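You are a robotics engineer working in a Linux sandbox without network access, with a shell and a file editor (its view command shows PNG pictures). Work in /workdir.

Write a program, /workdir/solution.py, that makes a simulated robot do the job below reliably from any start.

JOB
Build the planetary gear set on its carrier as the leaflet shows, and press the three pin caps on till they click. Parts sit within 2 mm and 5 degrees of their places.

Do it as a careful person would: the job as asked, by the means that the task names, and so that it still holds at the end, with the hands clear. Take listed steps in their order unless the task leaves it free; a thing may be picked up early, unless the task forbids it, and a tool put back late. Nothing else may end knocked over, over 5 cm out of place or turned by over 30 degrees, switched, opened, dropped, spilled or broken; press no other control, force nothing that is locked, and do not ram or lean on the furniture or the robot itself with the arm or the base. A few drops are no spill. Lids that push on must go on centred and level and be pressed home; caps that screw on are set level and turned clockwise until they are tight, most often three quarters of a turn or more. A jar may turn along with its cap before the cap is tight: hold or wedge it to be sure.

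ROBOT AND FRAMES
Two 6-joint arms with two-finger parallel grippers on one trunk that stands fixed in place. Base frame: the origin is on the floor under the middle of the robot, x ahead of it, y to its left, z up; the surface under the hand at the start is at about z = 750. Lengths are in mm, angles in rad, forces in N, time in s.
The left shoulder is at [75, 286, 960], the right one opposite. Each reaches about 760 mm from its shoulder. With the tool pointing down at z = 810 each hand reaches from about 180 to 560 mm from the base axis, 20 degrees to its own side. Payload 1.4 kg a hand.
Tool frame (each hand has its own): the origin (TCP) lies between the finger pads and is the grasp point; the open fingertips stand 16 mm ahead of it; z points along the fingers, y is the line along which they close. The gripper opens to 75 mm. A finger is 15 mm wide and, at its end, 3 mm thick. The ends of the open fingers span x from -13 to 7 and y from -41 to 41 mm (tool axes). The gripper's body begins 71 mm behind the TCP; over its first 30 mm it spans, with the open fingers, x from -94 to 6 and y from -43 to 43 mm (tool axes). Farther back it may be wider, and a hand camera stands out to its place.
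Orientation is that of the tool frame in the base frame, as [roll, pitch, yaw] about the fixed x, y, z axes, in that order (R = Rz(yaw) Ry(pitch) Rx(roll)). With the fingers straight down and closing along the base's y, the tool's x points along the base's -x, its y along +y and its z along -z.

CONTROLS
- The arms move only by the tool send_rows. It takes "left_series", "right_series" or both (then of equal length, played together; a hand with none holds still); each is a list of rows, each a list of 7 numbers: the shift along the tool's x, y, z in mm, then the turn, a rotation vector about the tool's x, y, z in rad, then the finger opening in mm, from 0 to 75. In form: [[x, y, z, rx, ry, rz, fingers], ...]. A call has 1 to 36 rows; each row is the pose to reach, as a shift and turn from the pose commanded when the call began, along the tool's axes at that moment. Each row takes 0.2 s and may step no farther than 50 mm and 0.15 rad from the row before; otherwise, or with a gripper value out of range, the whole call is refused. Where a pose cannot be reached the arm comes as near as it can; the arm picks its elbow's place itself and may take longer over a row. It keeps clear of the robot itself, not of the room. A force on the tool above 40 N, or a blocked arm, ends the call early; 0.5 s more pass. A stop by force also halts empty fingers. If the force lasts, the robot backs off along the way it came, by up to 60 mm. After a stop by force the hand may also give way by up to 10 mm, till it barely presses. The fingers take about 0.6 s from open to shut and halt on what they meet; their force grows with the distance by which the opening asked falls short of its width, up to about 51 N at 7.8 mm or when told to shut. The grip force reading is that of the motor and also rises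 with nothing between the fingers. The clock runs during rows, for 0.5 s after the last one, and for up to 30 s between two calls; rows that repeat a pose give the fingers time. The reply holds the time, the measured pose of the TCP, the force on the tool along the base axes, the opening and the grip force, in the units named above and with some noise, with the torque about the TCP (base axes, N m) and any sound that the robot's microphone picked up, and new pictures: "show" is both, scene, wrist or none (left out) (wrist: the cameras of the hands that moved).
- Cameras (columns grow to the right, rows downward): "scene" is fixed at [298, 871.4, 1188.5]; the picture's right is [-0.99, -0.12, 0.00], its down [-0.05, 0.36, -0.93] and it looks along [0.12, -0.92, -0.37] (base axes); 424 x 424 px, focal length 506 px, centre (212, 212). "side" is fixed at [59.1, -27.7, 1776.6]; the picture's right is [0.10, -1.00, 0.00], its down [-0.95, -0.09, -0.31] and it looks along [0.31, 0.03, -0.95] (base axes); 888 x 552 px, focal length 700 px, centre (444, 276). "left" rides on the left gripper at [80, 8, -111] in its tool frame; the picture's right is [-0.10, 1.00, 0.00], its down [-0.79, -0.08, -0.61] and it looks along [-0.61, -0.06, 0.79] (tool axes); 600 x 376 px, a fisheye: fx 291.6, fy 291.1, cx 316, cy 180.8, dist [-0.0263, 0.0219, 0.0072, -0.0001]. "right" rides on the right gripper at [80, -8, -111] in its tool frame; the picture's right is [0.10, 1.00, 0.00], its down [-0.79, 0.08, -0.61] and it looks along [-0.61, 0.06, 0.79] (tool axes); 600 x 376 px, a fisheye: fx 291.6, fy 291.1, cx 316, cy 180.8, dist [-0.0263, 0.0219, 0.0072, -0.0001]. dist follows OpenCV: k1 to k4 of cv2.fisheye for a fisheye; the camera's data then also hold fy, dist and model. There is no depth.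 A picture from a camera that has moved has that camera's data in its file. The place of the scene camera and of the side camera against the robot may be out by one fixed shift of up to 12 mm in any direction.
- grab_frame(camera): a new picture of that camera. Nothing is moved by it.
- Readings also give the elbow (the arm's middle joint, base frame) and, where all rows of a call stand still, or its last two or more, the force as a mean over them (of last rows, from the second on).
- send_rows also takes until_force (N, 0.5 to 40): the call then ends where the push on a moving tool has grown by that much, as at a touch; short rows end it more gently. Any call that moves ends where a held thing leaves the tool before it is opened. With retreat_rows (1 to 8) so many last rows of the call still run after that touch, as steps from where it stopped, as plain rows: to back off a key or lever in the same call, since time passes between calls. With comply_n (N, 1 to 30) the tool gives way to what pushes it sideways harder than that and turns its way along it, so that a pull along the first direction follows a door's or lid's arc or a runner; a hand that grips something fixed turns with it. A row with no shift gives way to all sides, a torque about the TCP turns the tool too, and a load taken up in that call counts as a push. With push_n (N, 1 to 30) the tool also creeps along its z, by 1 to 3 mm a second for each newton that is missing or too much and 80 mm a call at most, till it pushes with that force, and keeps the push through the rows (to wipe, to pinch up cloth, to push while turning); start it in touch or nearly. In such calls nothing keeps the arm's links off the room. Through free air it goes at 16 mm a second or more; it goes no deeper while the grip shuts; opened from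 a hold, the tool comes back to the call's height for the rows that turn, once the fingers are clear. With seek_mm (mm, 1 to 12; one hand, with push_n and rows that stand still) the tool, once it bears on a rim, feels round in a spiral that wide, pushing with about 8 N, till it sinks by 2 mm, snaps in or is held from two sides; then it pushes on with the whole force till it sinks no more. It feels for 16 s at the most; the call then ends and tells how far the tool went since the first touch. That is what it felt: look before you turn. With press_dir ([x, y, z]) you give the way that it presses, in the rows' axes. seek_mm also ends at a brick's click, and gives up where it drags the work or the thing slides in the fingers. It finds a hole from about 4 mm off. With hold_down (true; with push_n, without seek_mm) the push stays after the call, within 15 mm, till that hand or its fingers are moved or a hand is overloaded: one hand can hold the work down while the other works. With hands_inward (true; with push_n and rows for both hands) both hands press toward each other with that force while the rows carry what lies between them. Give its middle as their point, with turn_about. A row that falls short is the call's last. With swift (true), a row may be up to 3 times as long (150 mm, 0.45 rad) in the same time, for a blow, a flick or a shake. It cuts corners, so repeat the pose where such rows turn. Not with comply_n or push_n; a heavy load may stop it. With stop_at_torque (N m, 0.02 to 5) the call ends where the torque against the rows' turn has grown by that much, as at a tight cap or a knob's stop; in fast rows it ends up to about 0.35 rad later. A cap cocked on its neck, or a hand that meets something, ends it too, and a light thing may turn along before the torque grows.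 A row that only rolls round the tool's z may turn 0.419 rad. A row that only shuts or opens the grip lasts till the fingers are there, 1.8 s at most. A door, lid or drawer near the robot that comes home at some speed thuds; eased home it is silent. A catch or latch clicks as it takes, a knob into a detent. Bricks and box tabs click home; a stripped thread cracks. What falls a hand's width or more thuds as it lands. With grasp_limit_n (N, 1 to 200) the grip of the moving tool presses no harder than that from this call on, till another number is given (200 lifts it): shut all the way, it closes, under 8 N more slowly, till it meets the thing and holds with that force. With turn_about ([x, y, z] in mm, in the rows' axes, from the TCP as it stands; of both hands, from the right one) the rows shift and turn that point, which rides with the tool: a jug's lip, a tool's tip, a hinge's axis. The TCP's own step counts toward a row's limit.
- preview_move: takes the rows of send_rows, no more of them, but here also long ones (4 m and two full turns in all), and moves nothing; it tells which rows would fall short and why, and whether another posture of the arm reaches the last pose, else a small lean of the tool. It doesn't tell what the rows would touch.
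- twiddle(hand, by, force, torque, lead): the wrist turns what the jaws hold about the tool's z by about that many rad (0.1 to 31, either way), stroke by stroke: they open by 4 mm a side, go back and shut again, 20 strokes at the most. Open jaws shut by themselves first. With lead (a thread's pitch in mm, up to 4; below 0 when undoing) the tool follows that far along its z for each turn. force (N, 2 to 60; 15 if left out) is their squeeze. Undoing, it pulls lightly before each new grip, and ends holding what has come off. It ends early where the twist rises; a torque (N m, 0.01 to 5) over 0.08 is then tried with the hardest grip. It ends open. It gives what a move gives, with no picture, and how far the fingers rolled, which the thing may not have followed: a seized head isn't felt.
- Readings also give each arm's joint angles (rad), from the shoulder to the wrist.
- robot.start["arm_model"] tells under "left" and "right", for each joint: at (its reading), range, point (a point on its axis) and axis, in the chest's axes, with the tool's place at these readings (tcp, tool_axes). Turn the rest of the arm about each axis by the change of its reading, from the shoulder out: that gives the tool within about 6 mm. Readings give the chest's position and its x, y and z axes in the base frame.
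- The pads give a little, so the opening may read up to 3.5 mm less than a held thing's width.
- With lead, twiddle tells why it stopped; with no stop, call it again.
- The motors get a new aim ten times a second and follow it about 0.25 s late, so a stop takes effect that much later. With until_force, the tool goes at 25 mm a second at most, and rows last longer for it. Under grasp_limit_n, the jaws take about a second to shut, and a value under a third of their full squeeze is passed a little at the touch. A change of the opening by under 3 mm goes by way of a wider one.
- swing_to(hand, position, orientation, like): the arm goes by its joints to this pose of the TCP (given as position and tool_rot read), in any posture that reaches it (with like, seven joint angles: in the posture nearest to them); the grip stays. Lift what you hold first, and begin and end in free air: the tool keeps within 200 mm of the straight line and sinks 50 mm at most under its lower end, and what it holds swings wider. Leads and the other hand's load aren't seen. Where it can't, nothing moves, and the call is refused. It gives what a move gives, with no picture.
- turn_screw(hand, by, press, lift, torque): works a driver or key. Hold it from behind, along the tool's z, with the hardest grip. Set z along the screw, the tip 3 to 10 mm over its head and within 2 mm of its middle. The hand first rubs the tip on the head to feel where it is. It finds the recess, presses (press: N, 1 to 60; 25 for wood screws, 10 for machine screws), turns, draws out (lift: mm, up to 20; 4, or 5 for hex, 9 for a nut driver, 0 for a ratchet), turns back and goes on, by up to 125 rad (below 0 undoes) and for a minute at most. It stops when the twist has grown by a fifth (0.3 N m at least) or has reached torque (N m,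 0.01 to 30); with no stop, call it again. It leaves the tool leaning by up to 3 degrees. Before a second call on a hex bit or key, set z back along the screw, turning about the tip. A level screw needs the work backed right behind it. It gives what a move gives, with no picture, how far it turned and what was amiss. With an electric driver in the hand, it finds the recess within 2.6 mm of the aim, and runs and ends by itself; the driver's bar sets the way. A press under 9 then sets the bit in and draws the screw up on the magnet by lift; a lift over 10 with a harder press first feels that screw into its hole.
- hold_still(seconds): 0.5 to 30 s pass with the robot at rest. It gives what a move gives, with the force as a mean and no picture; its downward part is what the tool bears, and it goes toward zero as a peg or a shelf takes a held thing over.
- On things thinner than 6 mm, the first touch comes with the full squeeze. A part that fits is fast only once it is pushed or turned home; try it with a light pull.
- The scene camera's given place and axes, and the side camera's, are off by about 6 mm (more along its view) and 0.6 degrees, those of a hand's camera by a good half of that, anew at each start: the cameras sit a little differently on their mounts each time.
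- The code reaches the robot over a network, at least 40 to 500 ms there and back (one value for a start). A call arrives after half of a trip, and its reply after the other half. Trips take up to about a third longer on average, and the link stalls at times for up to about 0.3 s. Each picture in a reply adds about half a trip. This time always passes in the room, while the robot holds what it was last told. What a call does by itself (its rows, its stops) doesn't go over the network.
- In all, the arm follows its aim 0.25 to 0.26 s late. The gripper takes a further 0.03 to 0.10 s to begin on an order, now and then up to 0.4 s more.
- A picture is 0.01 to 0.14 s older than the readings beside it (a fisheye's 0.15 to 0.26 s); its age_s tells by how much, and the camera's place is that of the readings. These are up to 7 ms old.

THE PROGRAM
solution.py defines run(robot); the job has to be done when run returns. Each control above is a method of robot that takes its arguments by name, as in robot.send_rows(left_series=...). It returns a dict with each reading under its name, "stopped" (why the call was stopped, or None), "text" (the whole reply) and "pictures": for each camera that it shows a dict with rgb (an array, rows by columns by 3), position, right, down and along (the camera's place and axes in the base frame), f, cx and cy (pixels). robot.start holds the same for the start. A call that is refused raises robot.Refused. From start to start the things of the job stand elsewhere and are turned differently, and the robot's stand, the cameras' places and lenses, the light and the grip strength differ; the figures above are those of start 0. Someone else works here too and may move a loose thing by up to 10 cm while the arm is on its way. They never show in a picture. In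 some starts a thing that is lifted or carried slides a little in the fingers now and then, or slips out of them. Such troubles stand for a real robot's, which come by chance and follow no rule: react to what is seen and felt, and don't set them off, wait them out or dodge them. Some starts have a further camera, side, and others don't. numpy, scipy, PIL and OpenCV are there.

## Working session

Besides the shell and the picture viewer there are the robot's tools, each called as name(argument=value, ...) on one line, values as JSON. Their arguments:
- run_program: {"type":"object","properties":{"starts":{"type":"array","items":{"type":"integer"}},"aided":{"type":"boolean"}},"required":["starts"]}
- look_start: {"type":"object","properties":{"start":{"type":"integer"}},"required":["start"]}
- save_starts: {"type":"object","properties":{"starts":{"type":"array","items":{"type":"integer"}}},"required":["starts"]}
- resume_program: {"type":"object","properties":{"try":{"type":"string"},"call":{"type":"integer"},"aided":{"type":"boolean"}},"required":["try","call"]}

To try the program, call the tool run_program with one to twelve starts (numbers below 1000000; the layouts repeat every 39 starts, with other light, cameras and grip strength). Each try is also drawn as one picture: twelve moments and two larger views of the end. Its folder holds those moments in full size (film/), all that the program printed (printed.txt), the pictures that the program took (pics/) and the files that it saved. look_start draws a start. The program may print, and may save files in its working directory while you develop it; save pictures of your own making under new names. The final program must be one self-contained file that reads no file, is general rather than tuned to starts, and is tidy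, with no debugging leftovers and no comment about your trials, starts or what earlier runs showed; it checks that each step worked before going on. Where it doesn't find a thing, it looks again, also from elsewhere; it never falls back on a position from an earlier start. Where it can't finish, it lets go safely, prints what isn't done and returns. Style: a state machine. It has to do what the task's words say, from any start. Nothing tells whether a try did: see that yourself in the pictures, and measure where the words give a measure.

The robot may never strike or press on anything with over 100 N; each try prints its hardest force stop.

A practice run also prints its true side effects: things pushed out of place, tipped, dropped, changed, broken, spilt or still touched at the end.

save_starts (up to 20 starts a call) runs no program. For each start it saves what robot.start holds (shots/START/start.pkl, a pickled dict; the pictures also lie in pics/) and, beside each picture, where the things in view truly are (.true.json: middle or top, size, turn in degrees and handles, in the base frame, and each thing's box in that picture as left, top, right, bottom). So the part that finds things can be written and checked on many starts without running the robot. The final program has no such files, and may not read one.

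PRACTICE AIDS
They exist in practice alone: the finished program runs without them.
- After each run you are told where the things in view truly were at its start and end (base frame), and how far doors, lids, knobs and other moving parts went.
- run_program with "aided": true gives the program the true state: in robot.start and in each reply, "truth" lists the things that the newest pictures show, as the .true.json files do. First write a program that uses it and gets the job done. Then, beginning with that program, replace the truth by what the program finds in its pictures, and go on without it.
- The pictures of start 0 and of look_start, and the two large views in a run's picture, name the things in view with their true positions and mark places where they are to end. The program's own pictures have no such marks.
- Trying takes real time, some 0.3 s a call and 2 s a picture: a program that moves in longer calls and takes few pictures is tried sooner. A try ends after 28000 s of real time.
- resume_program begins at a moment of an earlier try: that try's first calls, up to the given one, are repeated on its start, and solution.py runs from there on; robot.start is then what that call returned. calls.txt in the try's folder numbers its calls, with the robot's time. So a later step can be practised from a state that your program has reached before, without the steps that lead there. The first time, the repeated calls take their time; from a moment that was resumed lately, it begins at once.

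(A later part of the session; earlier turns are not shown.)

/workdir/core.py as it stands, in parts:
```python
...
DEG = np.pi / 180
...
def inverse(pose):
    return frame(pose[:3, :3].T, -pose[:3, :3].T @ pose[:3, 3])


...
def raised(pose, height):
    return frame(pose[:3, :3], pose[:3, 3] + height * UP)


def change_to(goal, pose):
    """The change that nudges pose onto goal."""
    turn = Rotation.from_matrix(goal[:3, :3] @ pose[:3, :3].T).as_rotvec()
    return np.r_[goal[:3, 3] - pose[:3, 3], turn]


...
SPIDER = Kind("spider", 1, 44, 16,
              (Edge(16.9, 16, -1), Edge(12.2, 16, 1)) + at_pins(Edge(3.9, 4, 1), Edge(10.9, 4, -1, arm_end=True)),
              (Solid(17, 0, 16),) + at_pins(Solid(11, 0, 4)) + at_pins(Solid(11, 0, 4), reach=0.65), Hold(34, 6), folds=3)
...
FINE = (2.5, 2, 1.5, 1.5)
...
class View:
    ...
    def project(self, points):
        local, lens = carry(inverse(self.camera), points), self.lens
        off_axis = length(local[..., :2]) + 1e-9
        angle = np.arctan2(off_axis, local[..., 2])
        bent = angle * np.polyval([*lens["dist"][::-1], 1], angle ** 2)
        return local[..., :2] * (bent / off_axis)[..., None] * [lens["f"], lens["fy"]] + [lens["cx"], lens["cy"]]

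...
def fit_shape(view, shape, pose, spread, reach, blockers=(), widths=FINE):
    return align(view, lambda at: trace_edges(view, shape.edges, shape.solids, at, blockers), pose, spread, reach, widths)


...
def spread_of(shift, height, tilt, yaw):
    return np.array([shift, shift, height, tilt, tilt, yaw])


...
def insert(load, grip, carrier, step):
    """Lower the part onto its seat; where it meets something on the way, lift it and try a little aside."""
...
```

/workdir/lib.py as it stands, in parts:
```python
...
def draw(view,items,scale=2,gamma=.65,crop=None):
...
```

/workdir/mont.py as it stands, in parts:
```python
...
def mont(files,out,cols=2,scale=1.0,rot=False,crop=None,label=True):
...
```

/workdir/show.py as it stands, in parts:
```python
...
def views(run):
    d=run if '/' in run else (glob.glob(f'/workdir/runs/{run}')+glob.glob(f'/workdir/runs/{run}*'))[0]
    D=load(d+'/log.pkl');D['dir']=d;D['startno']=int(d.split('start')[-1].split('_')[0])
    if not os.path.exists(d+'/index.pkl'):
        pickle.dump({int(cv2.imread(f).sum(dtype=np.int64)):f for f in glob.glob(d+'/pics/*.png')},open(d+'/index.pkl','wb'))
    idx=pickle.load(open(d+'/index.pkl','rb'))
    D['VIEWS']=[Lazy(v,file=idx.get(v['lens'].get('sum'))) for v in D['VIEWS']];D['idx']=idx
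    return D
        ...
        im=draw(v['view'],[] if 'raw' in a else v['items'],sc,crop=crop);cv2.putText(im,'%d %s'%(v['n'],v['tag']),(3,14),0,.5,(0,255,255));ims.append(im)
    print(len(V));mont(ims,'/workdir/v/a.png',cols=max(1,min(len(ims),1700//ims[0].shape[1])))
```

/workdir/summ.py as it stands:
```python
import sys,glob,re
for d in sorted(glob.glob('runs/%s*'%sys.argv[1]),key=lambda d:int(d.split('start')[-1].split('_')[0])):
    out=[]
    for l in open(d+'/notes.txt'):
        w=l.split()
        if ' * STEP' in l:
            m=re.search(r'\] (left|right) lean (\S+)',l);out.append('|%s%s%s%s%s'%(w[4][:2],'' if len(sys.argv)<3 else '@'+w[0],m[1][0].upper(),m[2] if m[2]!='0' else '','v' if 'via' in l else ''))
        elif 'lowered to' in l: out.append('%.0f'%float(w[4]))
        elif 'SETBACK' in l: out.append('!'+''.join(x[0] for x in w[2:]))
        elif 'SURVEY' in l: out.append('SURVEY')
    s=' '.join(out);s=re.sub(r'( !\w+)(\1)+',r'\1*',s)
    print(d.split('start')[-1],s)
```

```bash
cd /workdir; python3 summ.py 017_start84 n; awk '$1>=155 && $1<=215' runs/017_start84/notes.txt | grep -v STATE | cut -c1-130 | sed 's/descend//; s/  */ /g' | head -80
```

```text
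84 |wa@76R20 0 |wa@109R 23 1 |wa@147R 22 22 22 23 22 22 22 22 22 22 !twdngi |wa@240R 0 |be@271L 32 -1 |be@311L -0 |be@347R -0 |su@381L10 -0 |pl@413R20 19 20 21 21 22 22 21 23 22 22 !tpdngi |pl@505R20 -1 |pl@537R -0 |pl@572L10 20 0 |ri@609L -2 |sp@640L !tsinlt |sp@653L -1 |ca@688R20 1 |ca@720R20 0 |ca@754R20 0
157 held [ 0.42 0.03 -0.13] [-0.11 -0.36 -0.01] 0.88 0.72
159 held [ 0.35 0.07 -0.26] [-0.06 -0.58 -0.02] 0.63 0.72
159 carrier [-0.79 0.65 0.56] [0.14 0.24 0.09] 0.68 0.48
160 [ 1.69 -0.18 5.81] [0.11 0.06 0.42] lead [-1.1 0.11 -2.03] lag 0.0 [4.1 3.8 0. ] 0.6
161 [ 0.09 -1.38 -0.69] [-0.32 0.44 0.31] lead [-0.68 1.44 -1.35] lag 0.0 [-1.9 -2.1 -0.9] -0.0
162 held [ 0.16 -0.04 -0.21] [-0.12 -0.48 0.01] 0.57 0.72
162 carrier [ 0.39 -0.34 0. ] [-0.1 0.25 0.09] 0.65 0.46
163 [-0.56 -1.67 38.05] [-0.07 0.04 0.1 ] lead [-0.23 1.67 -0.67] lag 0.0 [ 5.7 4.2 -0.7] -0.3
164 [ 0.24 -1.17 30.95] [-0.02 -0.18 -0.07] lead [-1.03 1.17 -0.57] lag 0.0 [-2.4 -2.9 -0.1] -0.3
165 [ 0.54 -0.67 26.65] [ 0.11 -0.27 -0.08] lead [-1.33 0.67 -3.27] lag 2.7 [4.3 3.6 1.5] -0.3
166 [ 0.34 -0.67 25.75] [ 0.27 -0.48 -0.02] lead [-1.13 0.67 -9.37] lag 8.8 [-1.4 -0.7 2.3] -0.3
167 [ 0.14 -0.47 25.25] [ 0.32 -0.71 -0.08] lead [ -0.93 0.47 -15.87] lag 15.3 [-4.7 -4.1 4.4] -0.3
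167 * lowered to 22.2 [ 0.05 -0.15 22.24] [-4.7 -4.1 4.4]
168 held [-0.04 -0.29 0.1 ] [ 0.05 -0.01 0.01] 0.69 0.71
168 carrier [ 0.13 -0.08 -0.35] [-0.17 -0.11 -0.32] 0.72 0.47
170 [-0.55 -1.61 27.1 ] [-0.43 0.5 0.14] lead [0.43 2.76 1.47] lag 0.9 [ 4.7 3.4 -0.1] -0.2
171 [ 0.15 -0.21 26.2 ] [ 0.19 -0.26 -0.09] lead [ 0.11 2.49 -4.63] lag 7.0 [-1.7 -1.2 0.4] -0.2
172 [ 0.55 -0.11 25.8 ] [-0.02 -0.12 -0.15] lead [ -0.29 2.39 -11.23] lag 13.6 [ 0.3 -0.2 3.3] -0.2
173 [ 0.45 -0.41 25.3 ] [ 0.15 -0.68 -0.39] lead [ -0.19 2.69 -17.73] lag 20.1 [-2.1 -1.4 4.5] -0.2
173 * lowered to 22.3 [ 0.33 -0.07 22.29] [-2.1 -1.4 4.5]
174 held [-0.02 0.07 0.14] [-0.03 0.04 -0. ] 0.65 0.72
174 carrier [-0.33 0.31 -0.31] [ 0.06 0.07 -0.09] 0.62 0.46
176 [ 1.19 -1.86 27. ] [-0.2 0.44 -0.06] lead [-1.34 4.65 0.28] lag 0.0 [4.5 5.3 0.3] -0.0
177 [ 0.49 -1.26 26.2 ] [ 0.07 -0.04 -0.01] lead [-1.47 5.35 -5.92] lag 6.2 [-1.4 -1.3 1. ] -0.0
178 [ 0.29 -0.76 26.1 ] [ 0.23 -0.25 -0.07] lead [ -1.27 4.85 -12.82] lag 13.1 [ 0.5 -0.2 4.4] -0.0
179 [ 0.39 -1.06 25.5 ] [ 0.26 -0.42 -0.07] lead [ -1.37 5.15 -19.22] lag 19.5 [-1.2 -0.9 5.6] -0.0
179 * lowered to 22.5 [ 0.28 -0.72 22.5 ] [-1.2 -0.9 5.6]
180 held [ 0.09 0.07 -0.17] [-0.01 -0.18 -0. ] 0.65 0.72
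180 carrier [-0.46 0.87 0.16] [ 0.02 0.19 -0.17] 0.65 0.46
182 [-0.04 -0.04 29.35] [-0.11 0.26 -0. ] lead [-0.32 3.93 -1.03] lag 2.9 [-2.3 -2.2 -0.3] -0.0
183 [ 0.36 0.66 28.35] [ 0.02 0.17 -0.12] lead [-0.7 3.26 -2.88] lag 4.7 [1.8 0.1 0.4] -0.0
184 [ 0.26 -0.44 25.95] [ 0.48 -0.39 0.1 ] lead [-0.85 3.89 -7.48] lag 9.3 [-3. -2.4 0.3] -0.0
185 [ 0.16 0.46 26.35] [ 0.41 -0.33 0.1 ] lead [ -0.75 2.99 -14.88] lag 16.7 [3.6 3.4 5.3] -0.0
185 * lowered to 23.3 [ 0.04 0.79 23.33] [3.6 3.4 5.3]
186 held [-0.03 -0.09 0.02] [-0.09 -0.04 -0.01] 0.65 0.71
186 carrier [ 0.13 -0.07 -0.14] [-0.02 -0.14 0.13] 0.67 0.47
188 [ 0.02 -1.48 27.92] [-0.07 0.29 0.16] lead [-1.32 4.8 0.41] lag 0.0 [ 1. -0.3 -0.9] -0.4
189 [ 0.42 -0.88 26.42] [-0.18 0.27 0.04] lead [-1.74 5.24 -5.09] lag 5.5 [2.3 1.3 2.2] -0.4
190 [ 0.42 -0.78 26.12] [-0.21 -0.15 -0.25] lead [ -1.74 5.14 -11.79] lag 12.2 [2.1 0.8 4.4] -0.4
191 [ 0.12 -0.78 25.32] [-0.25 -0.57 -0.25] lead [ -1.44 5.14 -17.99] lag 18.4 [-2.5 -3.2 5.7] -0.4
191 * lowered to 22.3 [ 0.01 -0.45 22.32] [-2.5 -3.2 5.7]
192 held [-0. 0.23 0.02] [0.06 0.17 0.01] 0.76 0.72
192 carrier [-0.34 0.41 0.14] [ 0. 0.09 -0.06] 0.61 0.47
194 [-0.25 -0.32 28.58] [-0.56 0.92 0.17] lead [-0.63 5.8 -1.28] lag 0.2 [1.7 0.5 0.5] -0.0
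195 [-0.45 -0.52 25.88] [ 0.22 -0.09 0.1 ] lead [-0.25 6.23 -5.58] lag 4.5 [-1.9 -2.4 0.7] -0.0
196 [-0.35 -0.32 25.88] [ 0.16 -0.05 -0.07] lead [ -0.35 6.03 -12.58] lag 11.5 [2.2 1.7 5.3] -0.0
197 [-1.15 -0.22 25.08] [ 0.4 -0.42 -0.08] lead [ 0.45 5.93 -18.78] lag 17.7 [-5. -5.6 5. ] -0.0
198 [-0.55 -0.42 24.88] [ 0.28 -0.68 -0.19] lead [ -0.15 6.13 -25.58] lag 24.5 [0.2 0.3 7.9] -0.0
198 * lowered to 21.9 [-0.65 -0.11 21.87] [0.2 0.3 7.9]
199 held [-0.14 -0.14 0.18] [-0.18 0.21 -0.02] 0.69 0.72
199 carrier [-0.36 -0.2 -0.25] [ 0.09 -0.12 0.32] 0.70 0.46
201 [ 1.1 -2.34 26.75] [-0.31 0.47 -0.1 ] lead [-1.12 8.95 0.62] lag 0.9 [ 1. -2.6 -0.8] -0.3
202 [ 0.9 -2.04 26.25] [-0.01 -0.17 -0.11] lead [-1.69 10.28 -5.88] lag 7.4 [1.7 1.2 2.7] -0.3
203 [ 0.9 -1.94 26.35] [ 0.3 -0.53 -0.11] lead [ -1.69 10.18 -12.98] lag 14.5 [5.4 2.2 4.2] -0.3
204 [ 0.5 -2.14 25.35] [-0.01 -0.71 -0.11] lead [ -1.29 10.38 -18.98] lag 20.5 [-2.4 -3.6 5.6] -0.3
204 * lowered to 22.4 [ 0.42 -1.8 22.37] [-2.4 -3.6 5.6]
205 held [-0.15 0.05 0.18] [-0.04 0.36 -0. ] 0.76 0.72
205 carrier [0.1 0.91 0.18] [ 0.06 0.1 -0.28] 0.68 0.46
207 [ 0.43 1.21 31.2 ] [0.12 0.53 0.13] lead [-1.18 6.75 -0.51] lag 4.8 [3.9 4.4 0.2] -0.3
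208 [-0.37 1.21 27. ] [ 0.61 -0.14 0. ] lead [-0.67 5.9 -1.15] lag 5.5 [-2.3 -4.2 0.1] -0.3
209 [-0.07 1.61 25.9 ] [ 0.87 -0.27 0. ] lead [-0.97 5.5 -7.05] lag 11.4 [ 0.2 -0.3 2.5] -0.3
210 [-0.17 1.61 25.4 ] [ 0.97 -0.49 -0.01] lead [ -0.87 5.5 -13.55] lag 17.9 [-1.7 -1.8 4. ] -0.3
211 [-0.07 1.51 25.1 ] [ 1.06 -0.64 -0.07] lead [ -0.97 5.6 -20.25] lag 24.6 [0.1 0.2 5.2] -0.3
211 * lowered to 22.1 [-0.2 1.82 22.05] [0.1 0.2 5.2]
212 held [-0.03 -0.02 0.07] [-0.07 0.19 -0. ] 0.73 0.72
212 carrier [ 0.18 -0.21 -0.31] [-0.07 -0.04 -0.12] 0.66 0.47
214 [ 0.24 -2. 30.65] [-0.5 0.78 0.02] lead [-0.8 7.85 -3.58] lag 4.0 [4.5 2.3 0.3] -0.3
215 [-0.36 -1.6 25.75] [-0.24 0.07 -0.27] lead [-0.36 8.86 -3.23] lag 3.7 [-5.1 -5.7 -0.7] -0.3
```

```bash
cd /workdir; awk '$1>=413 && $1<=482' runs/017_start84/notes.txt | grep -E "held|carrier|lowered|grip" | cut -c1-130 | sed 's/descend//; s/  */ /g' | head -40; cat > zoom.py <<'E'
import sys;sys.path.insert(0,'/workdir')
from show import *
# zoom.py run n:a-b [step] : close crops round the held part
a=sys.argv;V=views(a[1])['VIEWS'];lo,hi=map(int,a[2].split('-'));V=[v for v in V if lo<=v['n']<=hi and v['items'] and v['tag'].startswith(('held','after','pre'))][::int(a[3]) if len(a)>3 else 1][:8]
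h=int(a[4]) if len(a)>4 else 65;ims=[]
for v in V:
    vw=v['view'];it=v['items'][-1 if v['tag'].startswith('after') else 0];u=vw.project(it[1][:3,3]+[0,0,it[0].height/3]).astype(int);x0=max(0,u[0]-h);y0=max(0,u[1]-h)
    im=cv2.resize(draw(vw,[] if 'raw' in a else [i[:2] for i in v['items']],4,crop=(x0,y0,x0+2*h,y0+2*h)),(400,400),interpolation=cv2.INTER_AREA);cv2.putText(im,'%d %s'%(v['n'],v['tag']),(3,14),0,.5,(0,255,255));ims.append(im)
mont(ims,'/workdir/v/a.png',cols=4)
E
python3 zoom.py 017_start84 420-480
```

```text
422 gripped 32.2 [ 0.01 0.24 -1.55] held [ 5.93 0. 22.43]
425 held [-0.47 -0.37 0.01] [ 0.29 0.2 -0.12] 0.47 1.00
427 held [ 0.56 0.23 -0.48] [ 0.13 0.46 -0.04] 0.72 1.00
427 carrier [-0.16 0.74 0.69] [ 0.13 0.01 -0.03] 0.63 0.50
430 held [ 0.6 -0.15 -0.72] [ 0.2 0.28 -0.07] 0.81 1.00
430 carrier [0.19 0.32 0.2 ] [ 0.07 0.03 -0.07] 0.59 0.47
435 * lowered to 19.3 [ 1.87 0.51 19.31] [-1.5 -1.2 3.5]
436 held [ 0.44 -0.09 -0.56] [ 0.05 0.2 -0.01] 0.75 1.00
436 carrier [ 0.19 -0.47 -0.77] [ 0.11 -0.05 -0.01] 0.57 0.45
441 * lowered to 20.4 [ 1.04 1.25 20.38] [-0.1 -0.4 5.9]
442 held [ 0.38 -0.07 -0.54] [ 0.03 0.1 -0.01] 0.50 1.00
442 carrier [-0.31 0.34 -0.46] [0.03 0.11 0.1 ] 0.58 0.44
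446 * lowered to 21.3 [-0.39 0.68 21.27] [-3. -2.6 4.2]
447 held [ 0.42 0.1 -0.45] [-0.21 0.24 0.11] 0.81 1.00
447 carrier [0.11 0.32 0.28] [ 0.09 -0.08 0.06] 0.59 0.46
453 * lowered to 21.0 [ 1.06 1.21 20.99] [-3.4 -1.7 5.3]
454 held [ 0.35 -0.02 -0.49] [-0.09 -0.05 0.04] 0.72 1.00
454 carrier [-0.32 0.35 -0.45] [-0.05 -0. 0.09] 0.55 0.45
459 * lowered to 21.9 [-0.43 -0.22 21.86] [ 1.5 -0.4 5.8]
460 held [ 0.06 -0.25 0.06] [ 0.32 0.33 -0.13] 0.94 1.00
460 carrier [-0.04 -0.16 0.07] [-0.11 -0.07 -0.14] 0.55 0.47
465 * lowered to 22.1 [ 1.12 -0.25 22.15] [3.6 2.5 5.4]
466 held [ 0.26 0.25 -0.36] [-0.26 -0.05 0.13] 0.66 1.00
466 carrier [ 0.81 -0.85 0.3 ] [ 0.07 0.03 -0.13] 0.58 0.46
472 * lowered to 21.0 [-2.09 -1.13 21.01] [-7.2 -5.1 7.6]
473 held [ 0.22 0.01 -0.27] [-0.21 0.19 0.11] 0.62 1.00
473 carrier [-0.24 0.63 -0.59] [0.06 0.14 0.18] 0.58 0.44
478 * lowered to 23.0 [ 1.68 1.09 23.02] [2. 2.5 6.1]
479 held [ 0.05 -0.02 0.04] [ 0.06 0.15 -0.02] 0.81 1.00
479 carrier [-0.06 0.03 0.27] [-0.01 -0.13 -0.09] 0.59 0.46
```

View /workdir/v/a.png

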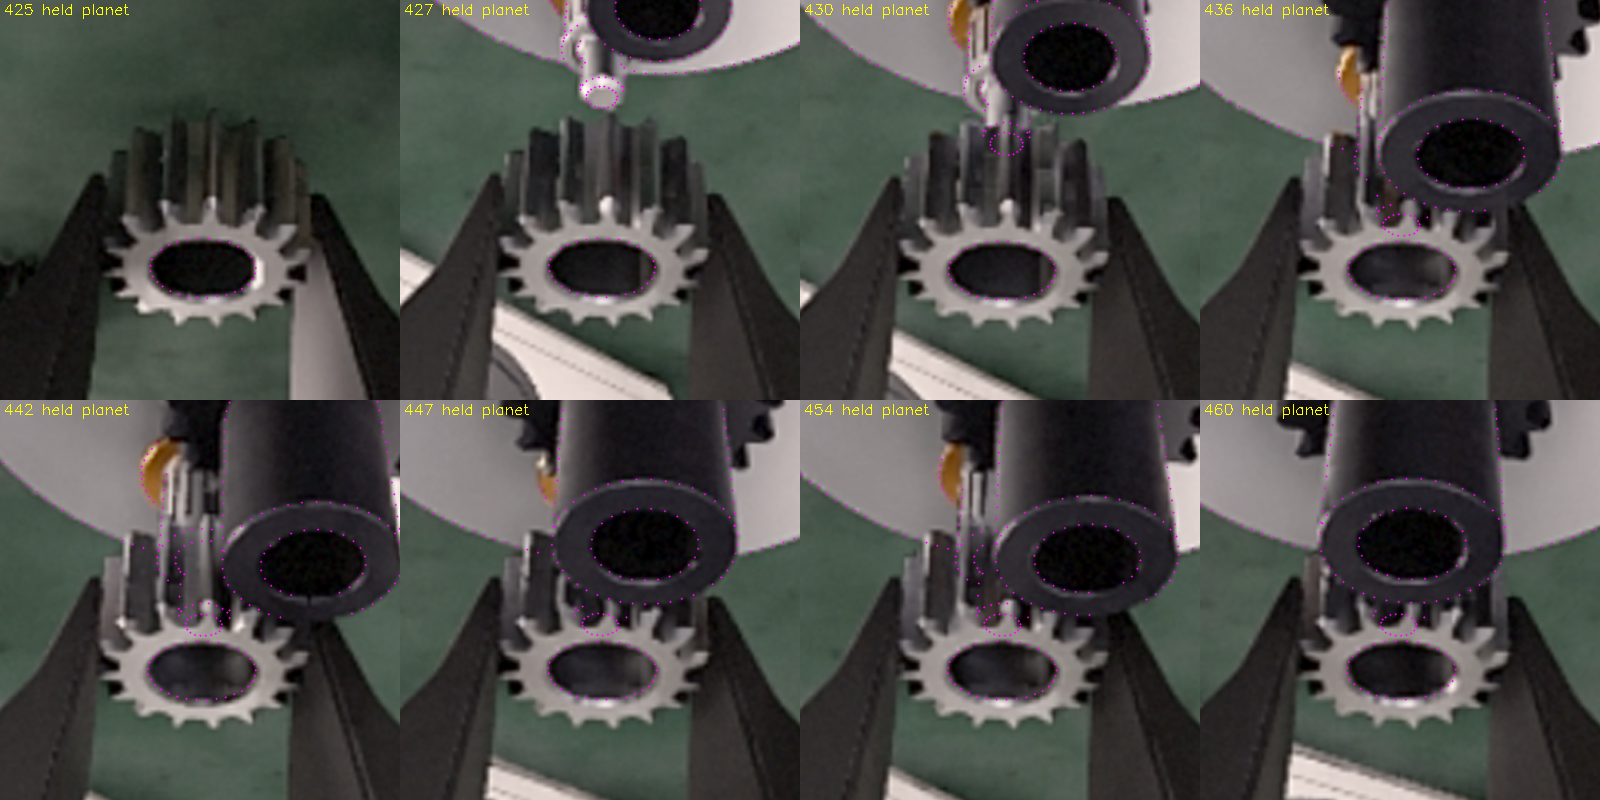

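```bash
cd /workdir; python3 - <<'E'
import glob,re,numpy as np
for d in sorted(glob.glob('runs/017*')):
    kind='';k=0
    for l in open(d+'/notes.txt'):
        if ' * STEP' in l: kind=l.split()[4]+' lean '+l.split('lean ')[1].split()[0];k=0
        if re.match(r'\d+ held',l):
            v=np.array(re.findall(r'-?\d+\.\d*',l),float);k+=1
            if np.linalg.norm(v[:3])>(2.2 if k==1 else 1.3) or np.abs(v[3:5]).max()>2.5 or v[6]<0.36: print(d[-3:],kind,k,re.sub(' +',' ',l.strip()))
        if 'left the tool' in l or 'heard' in l or 'slipped' in l: print(d[-3:],kind,l.strip()[:110])
E
```

```text
104 washer lean 0 1 119 held [ 0.27 0.61 -0.03] [ 0.05 -0.17 0.01] 0.30 0.74
104 washer lean 0 2 121 held [ 2.09 -0.61 -0.08] [-0.12 -0.43 -0.01] 0.44 0.74
104 washer lean 0 7 205 held [-0.02 -0.29 0.12] [0.14 0.21 0.02] 0.33 0.71
104 bearing lean 20 2 242 held [ 0.74 -0.2 -1.19] [ 0.69 -0.18 -0.25] 0.68 0.57
104 bearing lean 0 1 298 held [0.22 0.21 0.17] [-0.17 -0.28 0. ] 0.31 0.48
104 bearing lean 0 1 330 held [ 0.56 -0.09 -0.02] [-0.09 -0.78 0.02] 0.30 0.49
104 bearing lean 0 3 335 held [0.02 0.38 0.09] [ 0.39 0.51 -0.01] 0.21 0.46
104 sun lean 0 3 369 held [-0.21 0.24 -0.07] [-0.09 -0.39 -0.01] 0.25 0.56
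104 planet lean 0 1 394 held [ 2.33 -0.77 0.48] [-0.44 0.13 0. ] 0.62 1.00
104 ring lean 0 1 506 held [-3.86 1.39 -0.49] [ 0.6 -1.69 -0.03] 0.39 0.71
104 ring lean 0 3 511 held [-1.45 -0.68 0.25] [-0.38 1.23 0.03] 0.66 0.72
104 cap lean 0 584     {} heard: snap
104 cap lean 10 614     {} heard: snap
t78 washer lean 10 1 158 held [-2.45 -0.2 0.01] [-0.16 -0.23 0.04] 0.77 0.71
t78 bearing lean 0 1 258 held [ 2.93 -1.26 0.34] [-0.13 -0.11 0. ] 0.23 0.48
t78 bearing lean 0 2 260 held [ 1.95 0.15 -0. ] [-0.14 -0.16 -0.01] 0.70 0.45
t78 bearing lean 0 3 263 held [0.64 1.52 0.11] [-0.1 -0.35 0.01] 0.33 0.51
t78 planet lean 0 3 424 held [ 0.04 -0.04 -0.15] [-0.12 -0.3 0.01] 0.34 1.00
t78 ring lean 0 1 485 held [-3.55 -1.41 -0.21] [-0.83 -1.41 0.01] 0.48 0.73
t78 cap lean 10 561     {} heard: snap
t78 cap lean 10 595     {} heard: snap
t78 cap lean 10 627     {} heard: snap
t80 bearing lean 0 3 194 held [ 0.54 -0.27 -0.19] [-0.12 0.07 -0.01] 0.35 0.49
t80 sun lean 10 1 291 held [ 0.21 -0.01 -0.3 ] [ 0.07 -0.78 -0. ] 0.32 0.56
t80 planet lean 20 3 359 held [ 0.37 0.72 -1.11] [ 0.18 -1.24 -0.1 ] 0.53 1.00
t81 bearing lean 20 1 403 held [ 2.16 -0.64 -0.13] [ 0.19 0.06 -0.08] 0.55 0.65
t82 washer lean 20 1 117 held [ 2.24 -0.24 -0.89] [ 0.02 -0.35 -0.01] 0.77 0.84
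t82 planet lean 0 2 572 held [ 1.61 0. -0.02] [-0.22 -0.36 -0.02] 0.84 1.00
t82 ring lean 0 1 733 held [-4.47 0.16 -0.83] [-0.14 -1.85 0.12] 0.28 0.72
t82 ring lean 0 2 736 held [-4.83 -0.04 -0.78] [ 0.13 -1.78 0.15] 0.28 0.73
t82 ring lean 0 3 738 held [-5.33 0.08 -0.8 ] [ 0.22 -1.3 0.07] 0.27 0.73
t82 ring lean 0 4 742 held [-5.44 0.19 -0.78] [ 0.2 -1.39 -0.06] 0.34 0.71
t82 ring lean 0 5 745 held [-5.77 0.35 -0.86] [ 0.2 -1.12 -0. ] 0.39 0.71
t82 cap lean 0 819     {} heard: snap
t82 cap lean 20 852     {} heard: snap
t82 cap lean 20 886     {} heard: snap
t83 ring lean 0 1 751 held [-3.75 -0.97 -0.62] [-0.46 -1.61 -0.03] 0.44 0.72
t83 ring lean 0 2 754 held [-2.06 0.41 0.51] [-0.42 1.23 0.07] 0.76 0.73
t83 cap lean 10 1303     {} heard: snap
t83 cap lean 10 1340     {} heard: snap
t84 bearing lean 0 3 286 held [1.54 0.54 0.17] [-0.32 -0.23 0.01] 0.41 0.50
t84 ring lean 0 1 620 held [-5.57 -1.2 -0.72] [-0.47 -0.56 0.02] 0.50 0.72
t84 cap lean 20 713     {} heard: snap
t84 cap lean 20 747     {} heard: snap
t84 cap lean 20 779     {} heard: snap
t85 bearing lean 20 2 282 held [ 0.93 0. -1.3 ] [-0.04 -0.18 0.02] 0.77 0.52
t85 ring lean 0 1 443 held [-3.81 1.31 -0.95] [ 0.83 -1.68 0.07] 0.41 0.69
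t85 ring lean 0 2 446 held [-2.02 -0.69 0.13] [-0.07 1.15 -0.04] 0.72 0.70
t85 cap lean 0 519     {} heard: snap
t85 cap lean 10 548     {} heard: snap
t85 cap lean 20 583     {} heard: snap
t88 washer lean 20 86     {} stopped in row 9 (left hand): the held thing left the tool; the commanded pose is now the measured o
t88 sun lean 30 350     {} stopped in row 8 (left hand): the held thing left the tool; the commanded pose is now the measured 
t88 planet lean 10 433     {} heard: thud | stopped in row 11 (left hand): the held thing left the tool; the commanded pose is no
t88 planet lean 20 2 454 held [ 0.74 -0.21 -1.26] [ 0.35 -0.49 -0.12] 0.75 1.00
t88 planet lean 20 3 457 held [ 0.78 0.22 -1.2 ] [-0.23 -0.14 0.04] 0.91 1.00
t88 planet lean 20 2 523 held [ 0.78 -0.6 -1.18] [ 0.54 -0.55 -0.15] 0.75 1.00
t88 planet lean 20 5 536 held [ 0.74 0.08 -1.07] [-0.11 -0.03 0.02] 0.81 1.00
t88 planet lean 50 2 596 held [ 0.21 -1.82 -0.51] [ 0.14 -0.8 -0.22] 0.62 1.00
t88 planet lean 50 6 612 held [0.18 0.74 0.21] [-0.19 0.82 0.22] 0.31 1.00
t88 planet lean 50 7 617 held [-0.11 2.89 0.07] [-0.27 0.49 0.27] 0.41 1.00
t88 planet lean 50 8 622 held [-0.99 0.23 -1.05] [-0.33 -0.42 0.33] 0.31 1.00
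t88 planet lean 50 9 626 held [1.73 0.17 0.26] [ 0.3 0.13 -0.31] 0.47 1.00
t88 planet lean 50 10 630 held [-0.18 -1.11 -0.16] [ 0.01 -0.03 -0.01] 0.22 1.00
t88 ring lean 0 1 689 held [-5.75 0.91 -0.48] [ 0.45 -0.12 -0.02] 0.51 0.71
t90 washer lean 0 1 90 held [-0.06 -0.39 -0.06] [-0.29 -0.33 0.45] 0.34 0.69
t90 bearing lean 0 2 304 held [ 1.01 -1.4 0.17] [-0.29 0.05 -0. ] 0.38 0.49
t90 bearing lean 0 3 307 held [0.01 0.03 0.04] [-0.33 0.18 -0.01] 0.27 0.50
t90 bearing lean 0 4 312 held [0.09 0.03 0.02] [-0.17 0.14 -0.01] 0.22 0.50
t90 planet lean 30 373     {} stopped in row 4 (right hand): the held thing left the tool; the commanded pose is now the measured
t90 planet lean 30 373 SETBACK the planet has slipped out
t90 planet lean 10 4 438 held [-0.03 0.1 -0.12] [-0.12 -0.04 0.01] 0.31 1.00
t90 ring lean 10 1 510 held [-3.9 -1.04 0.07] [ 0.25 -0.59 -0.08] 0.87 0.74
t90 spider lean 20 2 544 held [ 3.1 -1.66 -0.69] [-0.1 -0.17 -1.01] 0.14 0.78
t90 spider lean 20 3 547 held [ 3.2 -1.62 -0.55] [-0.01 -0.33 -0.61] 0.16 0.79
t90 spider lean 20 4 554 held [-2.65 1.1 0.29] [0.23 0.1 0.6 ] 0.16 0.80
t90 spider lean 20 5 560 held [-2.66 0.95 0.41] [0.34 0.23 0.32] 0.18 0.79
t90 spider lean 20 6 565 held [-2.49 0.8 0.2 ] [0.18 0.06 0.3 ] 0.20 0.79
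t90 spider lean 20 7 572 held [-2.49 0.82 0.33] [ 0.15 0.12 -0.42] 0.15 0.79
t90 spider lean 20 8 578 held [-2.55 0.86 0.28] [0.09 0.23 0.01] 0.18 0.79
t90 spider lean 20 9 585 held [-2.78 0.87 0.41] [0.25 0.17 0.55] 0.17 0.79
t90 spider lean 20 10 591 held [-2.46 0.82 -0.03] [0.12 0.15 0.23] 0.15 0.79
t90 spider lean 20 11 597 held [-2.69 1. 0.3 ] [0.13 0.3 0.2 ] 0.18 0.79
t90 spider lean 20 12 605 held [-2.38 0.96 0.27] [0.23 0.09 1.16] 0.16 0.79
t90 spider lean 20 614     {} stopped in row 10 (right hand): the held thing left the tool; the commanded pose is now the measure
t90 cap lean 30 679     {} heard: snap
t90 cap lean 20 713     {} heard: snap
t90 cap lean 10 773     {} heard: snap
```

```bash
cd /workdir; python3 summ.py 017_start88 n; python3 - <<'E'
from show import *
for s in (88,90):
    D=views('017_start%d'%s)
    for e in D['LOG']:
        o=e['o']
        if o.get('heard') or o.get('stopped'):
            h='left' if 'left_series' in e['kw'] else 'right'
            print(s,e['n'],o.get('heard'),'|',str(o.get('stopped'))[:60],np.round(o[h+'_position']),o[h+'_width'],len(e['kw'][h+'_series']))
E
grep -n -A6 -m1 "STEP.*spider" runs/017_start88/notes.txt | cut -c1-200;  tail -22 runs/017_start88/notes.txt | cut -c1-220 | head -8
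```

```text
88 |wa@75L20 !tadngt |wa@96R20v |wa@119L 22 1 |wa@157L20 -1 |wa@192Lv |wa@215L 0 |be@245L20 0 |be@275L20 1 |be@306L 1 |su@337L30 !tadngt |su@357L20 0 |pl@388L 0 |pl@420L10 !tadngt |pl@440L20 22 23 24 23 24 24 24 24 26 25 !tpdngi |pl@510L20 22 22 23 24 24 24 25 25 25 24 !tpdngi |pl@584L50 20 20 20 20 20 20 19 -1 |pl@645L -1 |ri@678L 21 20 -2 |sp@715L !tadngt*
88 86 None | stopped in row 9 (left hand): the held thing left the tool;  [488. 120. 875.] 0.0 10
88 350 None | stopped in row 8 (left hand): the held thing left the tool;  [448. 165. 881.] 0.0 8
88 433 thud | stopped in row 11 (left hand): the held thing left the tool; [386.  33. 881.] 0.0 15
90 373 None | stopped in row 4 (right hand): the held thing left the tool; [508. -99. 800.] 0.0 4
90 614 None | stopped in row 10 (right hand): the held thing left the tool [347. 116. 804.] 0.0 10
90 679 snap | None [515.  40. 833.] 14.9 3
90 713 snap | None [468.  44. 831.] 14.6 3
90 773 snap | None [491. -15. 829.] 14.9 3
701:715 * STEP 11 spider [258.14  56.   750.  ] left lean 0 pick 270 put 392 cost 0.8 
702-717 pregrasp spider [-0.43 -0.01  0.03] 0.63 1.00
703-718 descend [ 0.61 -1.77 21.85] [-0.27  0.18 -0.  ] lead [ 2.28  3.77 -1.99] lag 0.8 [ 0.  -1.4  0. ] 0.0
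704-719 descend [-0.89  0.73 15.25] [-0.04  0.23 -0.23] lead [ 3.36  2.5  -2.39] lag 1.2 [0.4 0.5 1.1] 0.4
705-720 descend [ 0.61 -0.57  6.95] [ 0.02  0.16 -0.23] lead [ 2.48  3.29 -1.09] lag 0.0 [ 0.  -0.6  0.5] 0.5
706-721 descend [ 0.11 -0.47  0.95] [-0.07 -0.23 -0.29] lead [ 2.55  3.59 -2.04] lag 1.0 [-0.2  1.5  0.2] 0.4
707-722 descend [ 0.31 -0.67  0.95] [-0.06 -0.12 -0.17] lead [ 2.28  4.11 -4.54] lag 3.5 [ 0.5 -1.3  1.3] 0.4
757 descend [-1.17  0.58 88.92] [ 0.42 -0.01 -0.11] lead [2.  0.4 0.6] lag 0.0 [ 0.   1.  -1.3] 0.4
758 descend [-0.37 -2.22 82.92] [ 0.2  -0.3  -0.23] lead [ 1.2  3.2 -0.4] lag 1.0 [ 0.5 -1.7 -0.9] 0.4
759 descend [-0.47  0.18 76.02] [ 0.34 -0.15 -0.23] lead [ 1.3  0.8 -0.5] lag 1.1 [-0.6  0.9 -0.6] 0.4
760 descend [ 0.33 -0.82 69.22] [ 0.22 -0.18 -0.23] lead [ 0.5  1.8 -0.7] lag 1.3 [0.5 0.2 0.3] 0.4
761 descend [ 0.73 -1.12 61.92] [ 0.18 -0.24 -0.11] lead [ 0.1  2.1 -0.4] lag 1.0 [-0.7  0.3 -0.1] 0.4
762 descend [ 0.43 -1.22 55.02] [ 0.22 -0.18 -0.23] lead [ 0.4  2.2 -0.5] lag 1.1 [-1.3  1.6  0.5] 0.4
763 descend [ 0.33 -1.02 48.42] [ 0.34 -0.15 -0.23] lead [ 0.5  2.  -0.9] lag 1.5 [0.4 0.1 0.2] 0.4
764 descend [-0.37  0.48 40.72] [ 0.45 -0.12 -0.22] lead [ 1.2  0.5 -0.2] lag 0.8 [0.3 0.7 1.2] 0.4
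```

```bash
cd /workdir; python3 summ.py 017_start83 n | tr '|' '\n' | grep -E "sp|pl" | cut -c1-60; python3 - <<'E'
from show import *
ims=[]
for s,lo,hi,st in ((83,780,1240,9),(90,530,560,2)):
    V=[v for v in views('017_start%d'%s)['VIEWS'] if lo<=v['n']<=hi and v['tag']=='held spider'][1::st][:6 if s==83 else 2]
    for v in V:
        im=draw(v['view'],v['items'],3,crop=(205,60,425,250));im=cv2.resize(im,(495,428),interpolation=cv2.INTER_AREA);cv2.putText(im,'%d %d'%(s,v['n']),(3,14),0,.5,(0,255,255));ims.append(im)
mont(ims,'v/a.png',cols=4)
E
```

```text
pl@340R20 20 20 20 20 20 1 
pl@404R10 20 2 
pl@443R20 19 20 20 20 21 20 21 21 22 21 !tpdngi 
pl@531L30 18 18 18 19 19 19 19 19 19 19 !tpdngi 
pl@617R10 19 20 21 21 20 20 21 22 22 22 !tpdngi 
pl@707L30 -1 
sp@779L 12 12 13 13 13 12 12 12 12 12 !tsdngi 
sp@866L 12 13 13 12 13 13 13 13 12 12 !tsdngi 
sp@949L 12 12 12 12 13 12 13 12 12 12 !tsdngi 
sp@1040L10 12 12 12 11 11 12 11 11 12 12 !tsdngi 
sp@1125L 12 13 13 12 13 13 12 14 12 13 !tsdngi 
sp@1210L 12 13 13 12 13 13 14 1 
```

View /workdir/v/a.png

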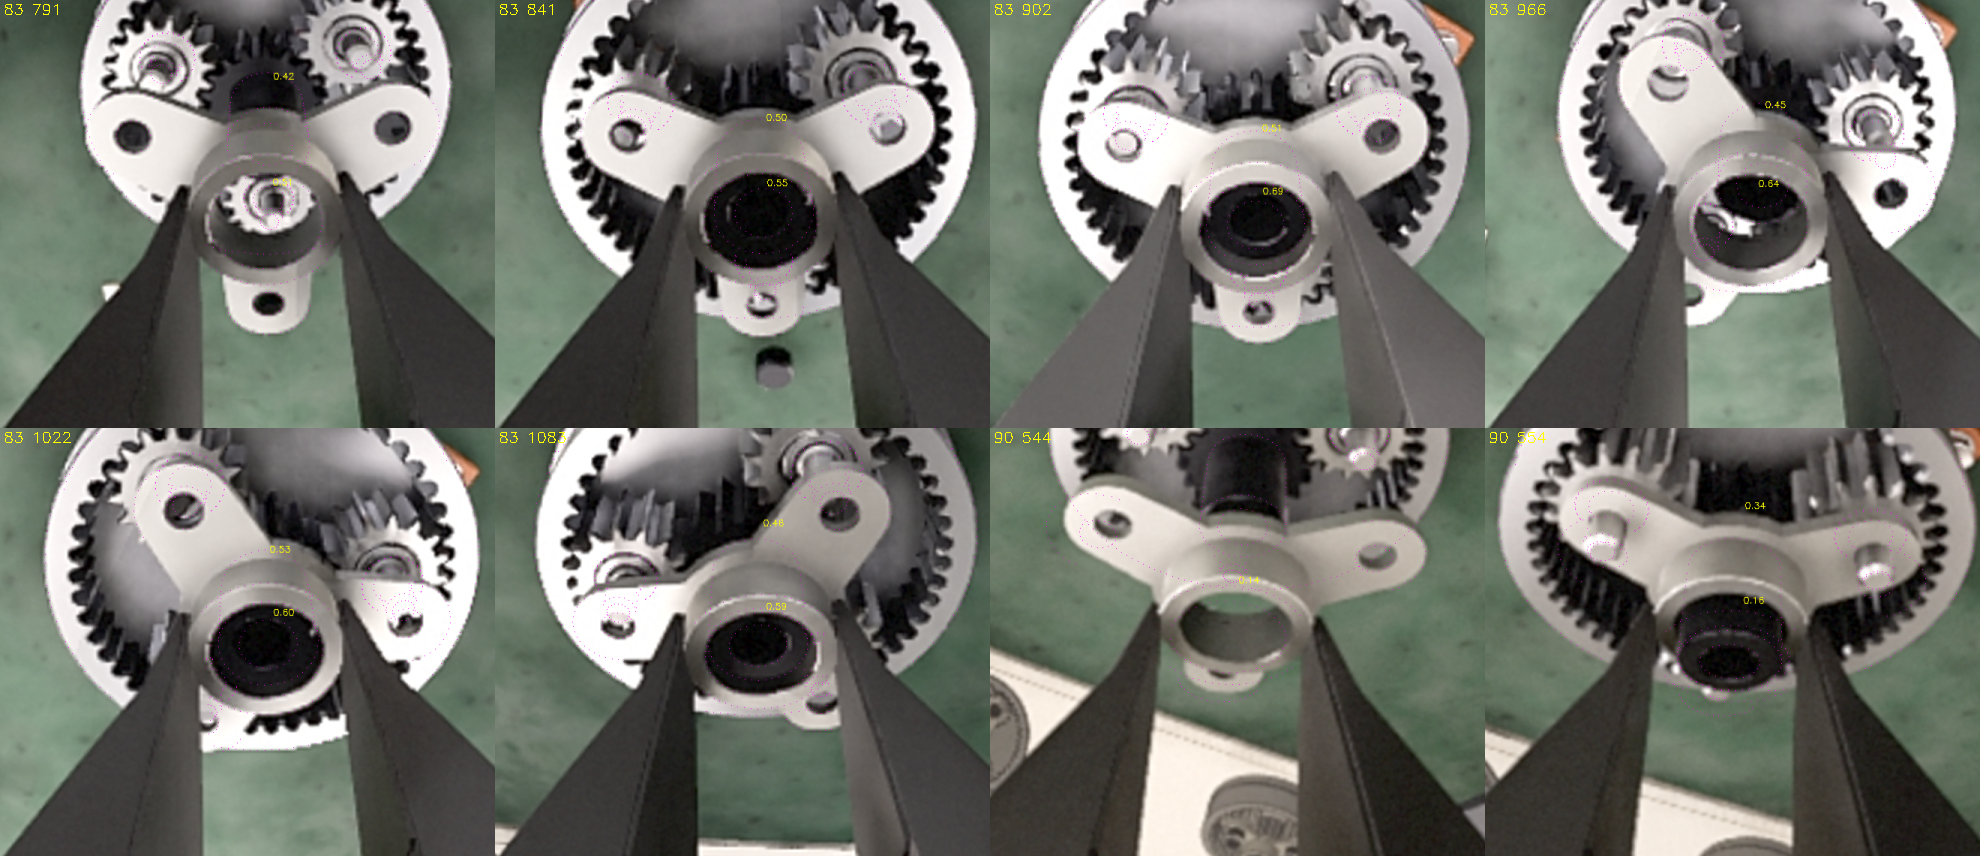

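```bash
cd /workdir; python3 - <<'E'
from show import *
D=views('017_start90');V=[v for v in D['VIEWS'] if 530<=v['n']<=610 and v['tag']=='held spider']
v=V[0];vw=v['view'];h0=inverse(vw.tool)@v['items'][0][1];print(v['n'],v['items'][0][2])
for v in V[:5]:
    vw=v['view'];p=vw.tool@h0
    F=[fit_shape(vw,SPIDER,raised(p,-d),spread_of(4,4,4*DEG,4*DEG),8,widths=(4,3)+FINE) for d in range(0,14,2)]
    f=max(F,key=lambda f:f.support);c=change_to(f.pose,p)
    print(v['n'],'%.2f'%f.support,'world',c[:3],c[3:]/DEG,'tool',vw.tool[:3,:3].T@c[:3],vw.tool[:3,:3].T@c[3:]/DEG,vw.opening)
for e in D['LOG']:
    if 538<=e['n']<=545 or 612<=e['n']<=615 or 370<=e['n']<=374: o=e['o'];print(e['n'],o['time'],len(e['kw']['right_series']),o['right_position'],o['right_width'],o['right_grasp_force'])
E
python3 - <<'E'
from show import *
# all held sequences in the slip starts: shift of each fit against the first, vertical only
for s in (88,90):
    D=views('017_start%d'%s);h0=None;out=[]
    for v in D['VIEWS']:
        if v['tag'].startswith('pre'):
            if out: print(s,k.name,' '.join(out[:6]))
            h0=None;out=[]
        if v['tag'].startswith('held'):
            vw=v['view'];k=v['items'][0][0]
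            if h0 is None: h0=inverse(vw.tool)@v['items'][0][1];out.append('@%d'%v['n']);continue
            if len(out)>5: continue
            p=vw.tool@h0;f=max((fit_shape(vw,k,raised(p,-d),spread_of(.3,3,1*DEG,2*DEG),3) for d in range(0,14,3)),key=lambda f:f.support)
            out.append('%.1f(%.2f)'%(change_to(f.pose,p)[2],f.support))
E
```

```text
542 0.73
542 0.72 world [ 0.25  0.24 -0.28] [0.18 0.01 0.19] tool [-0.22  0.08  0.38] [-0.21 -0.08 -0.13] 32.6
544 0.69 world [ 0.09  0.3  -5.97] [ 0.8  -0.03 -0.23] tool [1.87 0.24 5.67] [-0.55 -0.44  0.45] 32.6
547 0.65 world [ 0.08  0.35 -6.06] [ 1.02  0.08 -0.25] tool [1.8  0.26 5.79] [-0.77 -0.46  0.54] 32.6
554 0.49 world [-0.16 -0.35 -5.49] [-0.08 -0.77 -1.97] tool [ 2.2  -0.22  5.04] [ 1.12 -0.62  1.69] 32.6
560 0.49 world [-0.11 -0.36 -5.54] [-0.05 -0.75 -1.88] tool [ 2.2  -0.25  5.09] [ 1.06 -0.62  1.62] 32.6
370 881.0 12 [508.3, -98.7, 781.3] 42.7 0.0
371 882.2 2 [508.7, -98.2, 781.3] 32.4 57.9
372 883.0 1 [508.7, -98.4, 781.6] 32.4 57.7
373 885.4 4 [508.0, -98.7, 800.4] 0.0 41.7
374 887.6 8 [458.4, -115.8, 914.9] 0.0 41.1
538 1288.0 12 [360.1, 118.2, 782.9] 43.9 0.1
539 1289.2 2 [360.5, 119.1, 783.1] 32.6 57.8
540 1290.0 1 [360.5, 119.1, 783.3] 32.6 58.1
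541 1291.4 4 [359.8, 116.6, 798.0] 32.6 57.7
542 1292.2 1 [359.1, 117.1, 798.6] 32.6 57.9
543 1294.8 9 [490.1, 24.9, 882.0] 32.6 58.4
544 1295.6 1 [490.3, 24.5, 881.8] 32.6 57.7
545 1298.8 12 [489.4, 25.9, 869.9] 32.6 58.2
612 1468.2 12 [489.0, 28.2, 837.2] 32.6 58.2
613 1469.4 3 [490.3, 26.3, 839.0] 32.6 58.2
614 1472.8 10 [347.3, 116.0, 804.1] 0.0 44.4
615 1477.8 21 [297.8, -421.1, 1001.5] 0.0 44.5
88 washer @85
88 washer @106 0.0(0.76)
88 washer @129 0.0(0.63) 0.0(0.48) 0.4(0.61)
88 washer @168 -0.1(0.64) -0.2(0.75)
88 washer @204 0.0(0.53)
88 washer @225 -0.1(0.71) -0.4(0.58)
88 bearing @256 0.3(0.56) 0.3(0.61)
88 bearing @287 0.1(0.73) 0.1(0.68)
88 bearing @317 0.5(0.82) 0.5(0.53)
88 sun @348
88 sun @369 0.1(0.43) 0.2(0.46)
88 planet @399 0.4(0.81) 0.3(0.69)
88 planet @432
88 planet @451 0.4(0.59) 0.5(0.72) 0.6(0.75) 0.6(0.50) 0.6(0.78)
88 planet @521 0.3(0.69) 0.4(0.81) 0.5(0.75) 0.6(0.66) 0.5(0.75)
88 planet @594 0.2(0.56) 0.2(0.53) 0.1(0.31) 0.0(0.44) -0.4(0.28)
88 planet @656 0.2(0.72) 0.1(0.66)
88 ring @689 0.1(0.82) 0.1(0.80) 0.1(0.81) 0.1(0.85)
90 washer @90 1.1(0.55)
90 washer @113 -0.2(0.79) -0.0(0.65) 0.7(0.44) -1.1(0.46)
90 washer @160 -0.1(0.64) -0.2(0.64)
90 washer @193 -0.5(0.77) -0.0(0.64) -0.2(0.67)
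90 bearing @230 -0.2(0.63) -0.1(0.71) -0.1(0.76)
90 bearing @269 0.1(0.68) -0.4(0.42)
90 bearing @302 -0.0(0.40) 0.0(0.50) -0.0(0.60)
90 sun @342 0.0(0.74) 0.0(0.80)
90 planet @392 -0.9(0.66) -0.9(0.66) 0.5(0.59)
90 planet @428 -0.1(0.41) 0.0(0.44) 0.9(0.44)
90 planet @467 0.2(0.50) 0.1(0.56) 0.2(0.91)
90 ring @510 -0.1(0.77) -0.1(0.78)
90 spider @542 -5.9(0.65) -5.8(0.64) -6.0(0.41) -5.9(0.41) -5.5(0.37)
90 spider @634 -0.1(0.69) -0.0(0.62)
90 cap @663 -0.0(0.76) 0.2(0.69)
90 cap @696 0.1(0.90) 0.2(0.70)
90 cap @730 -0.0(0.57)
```

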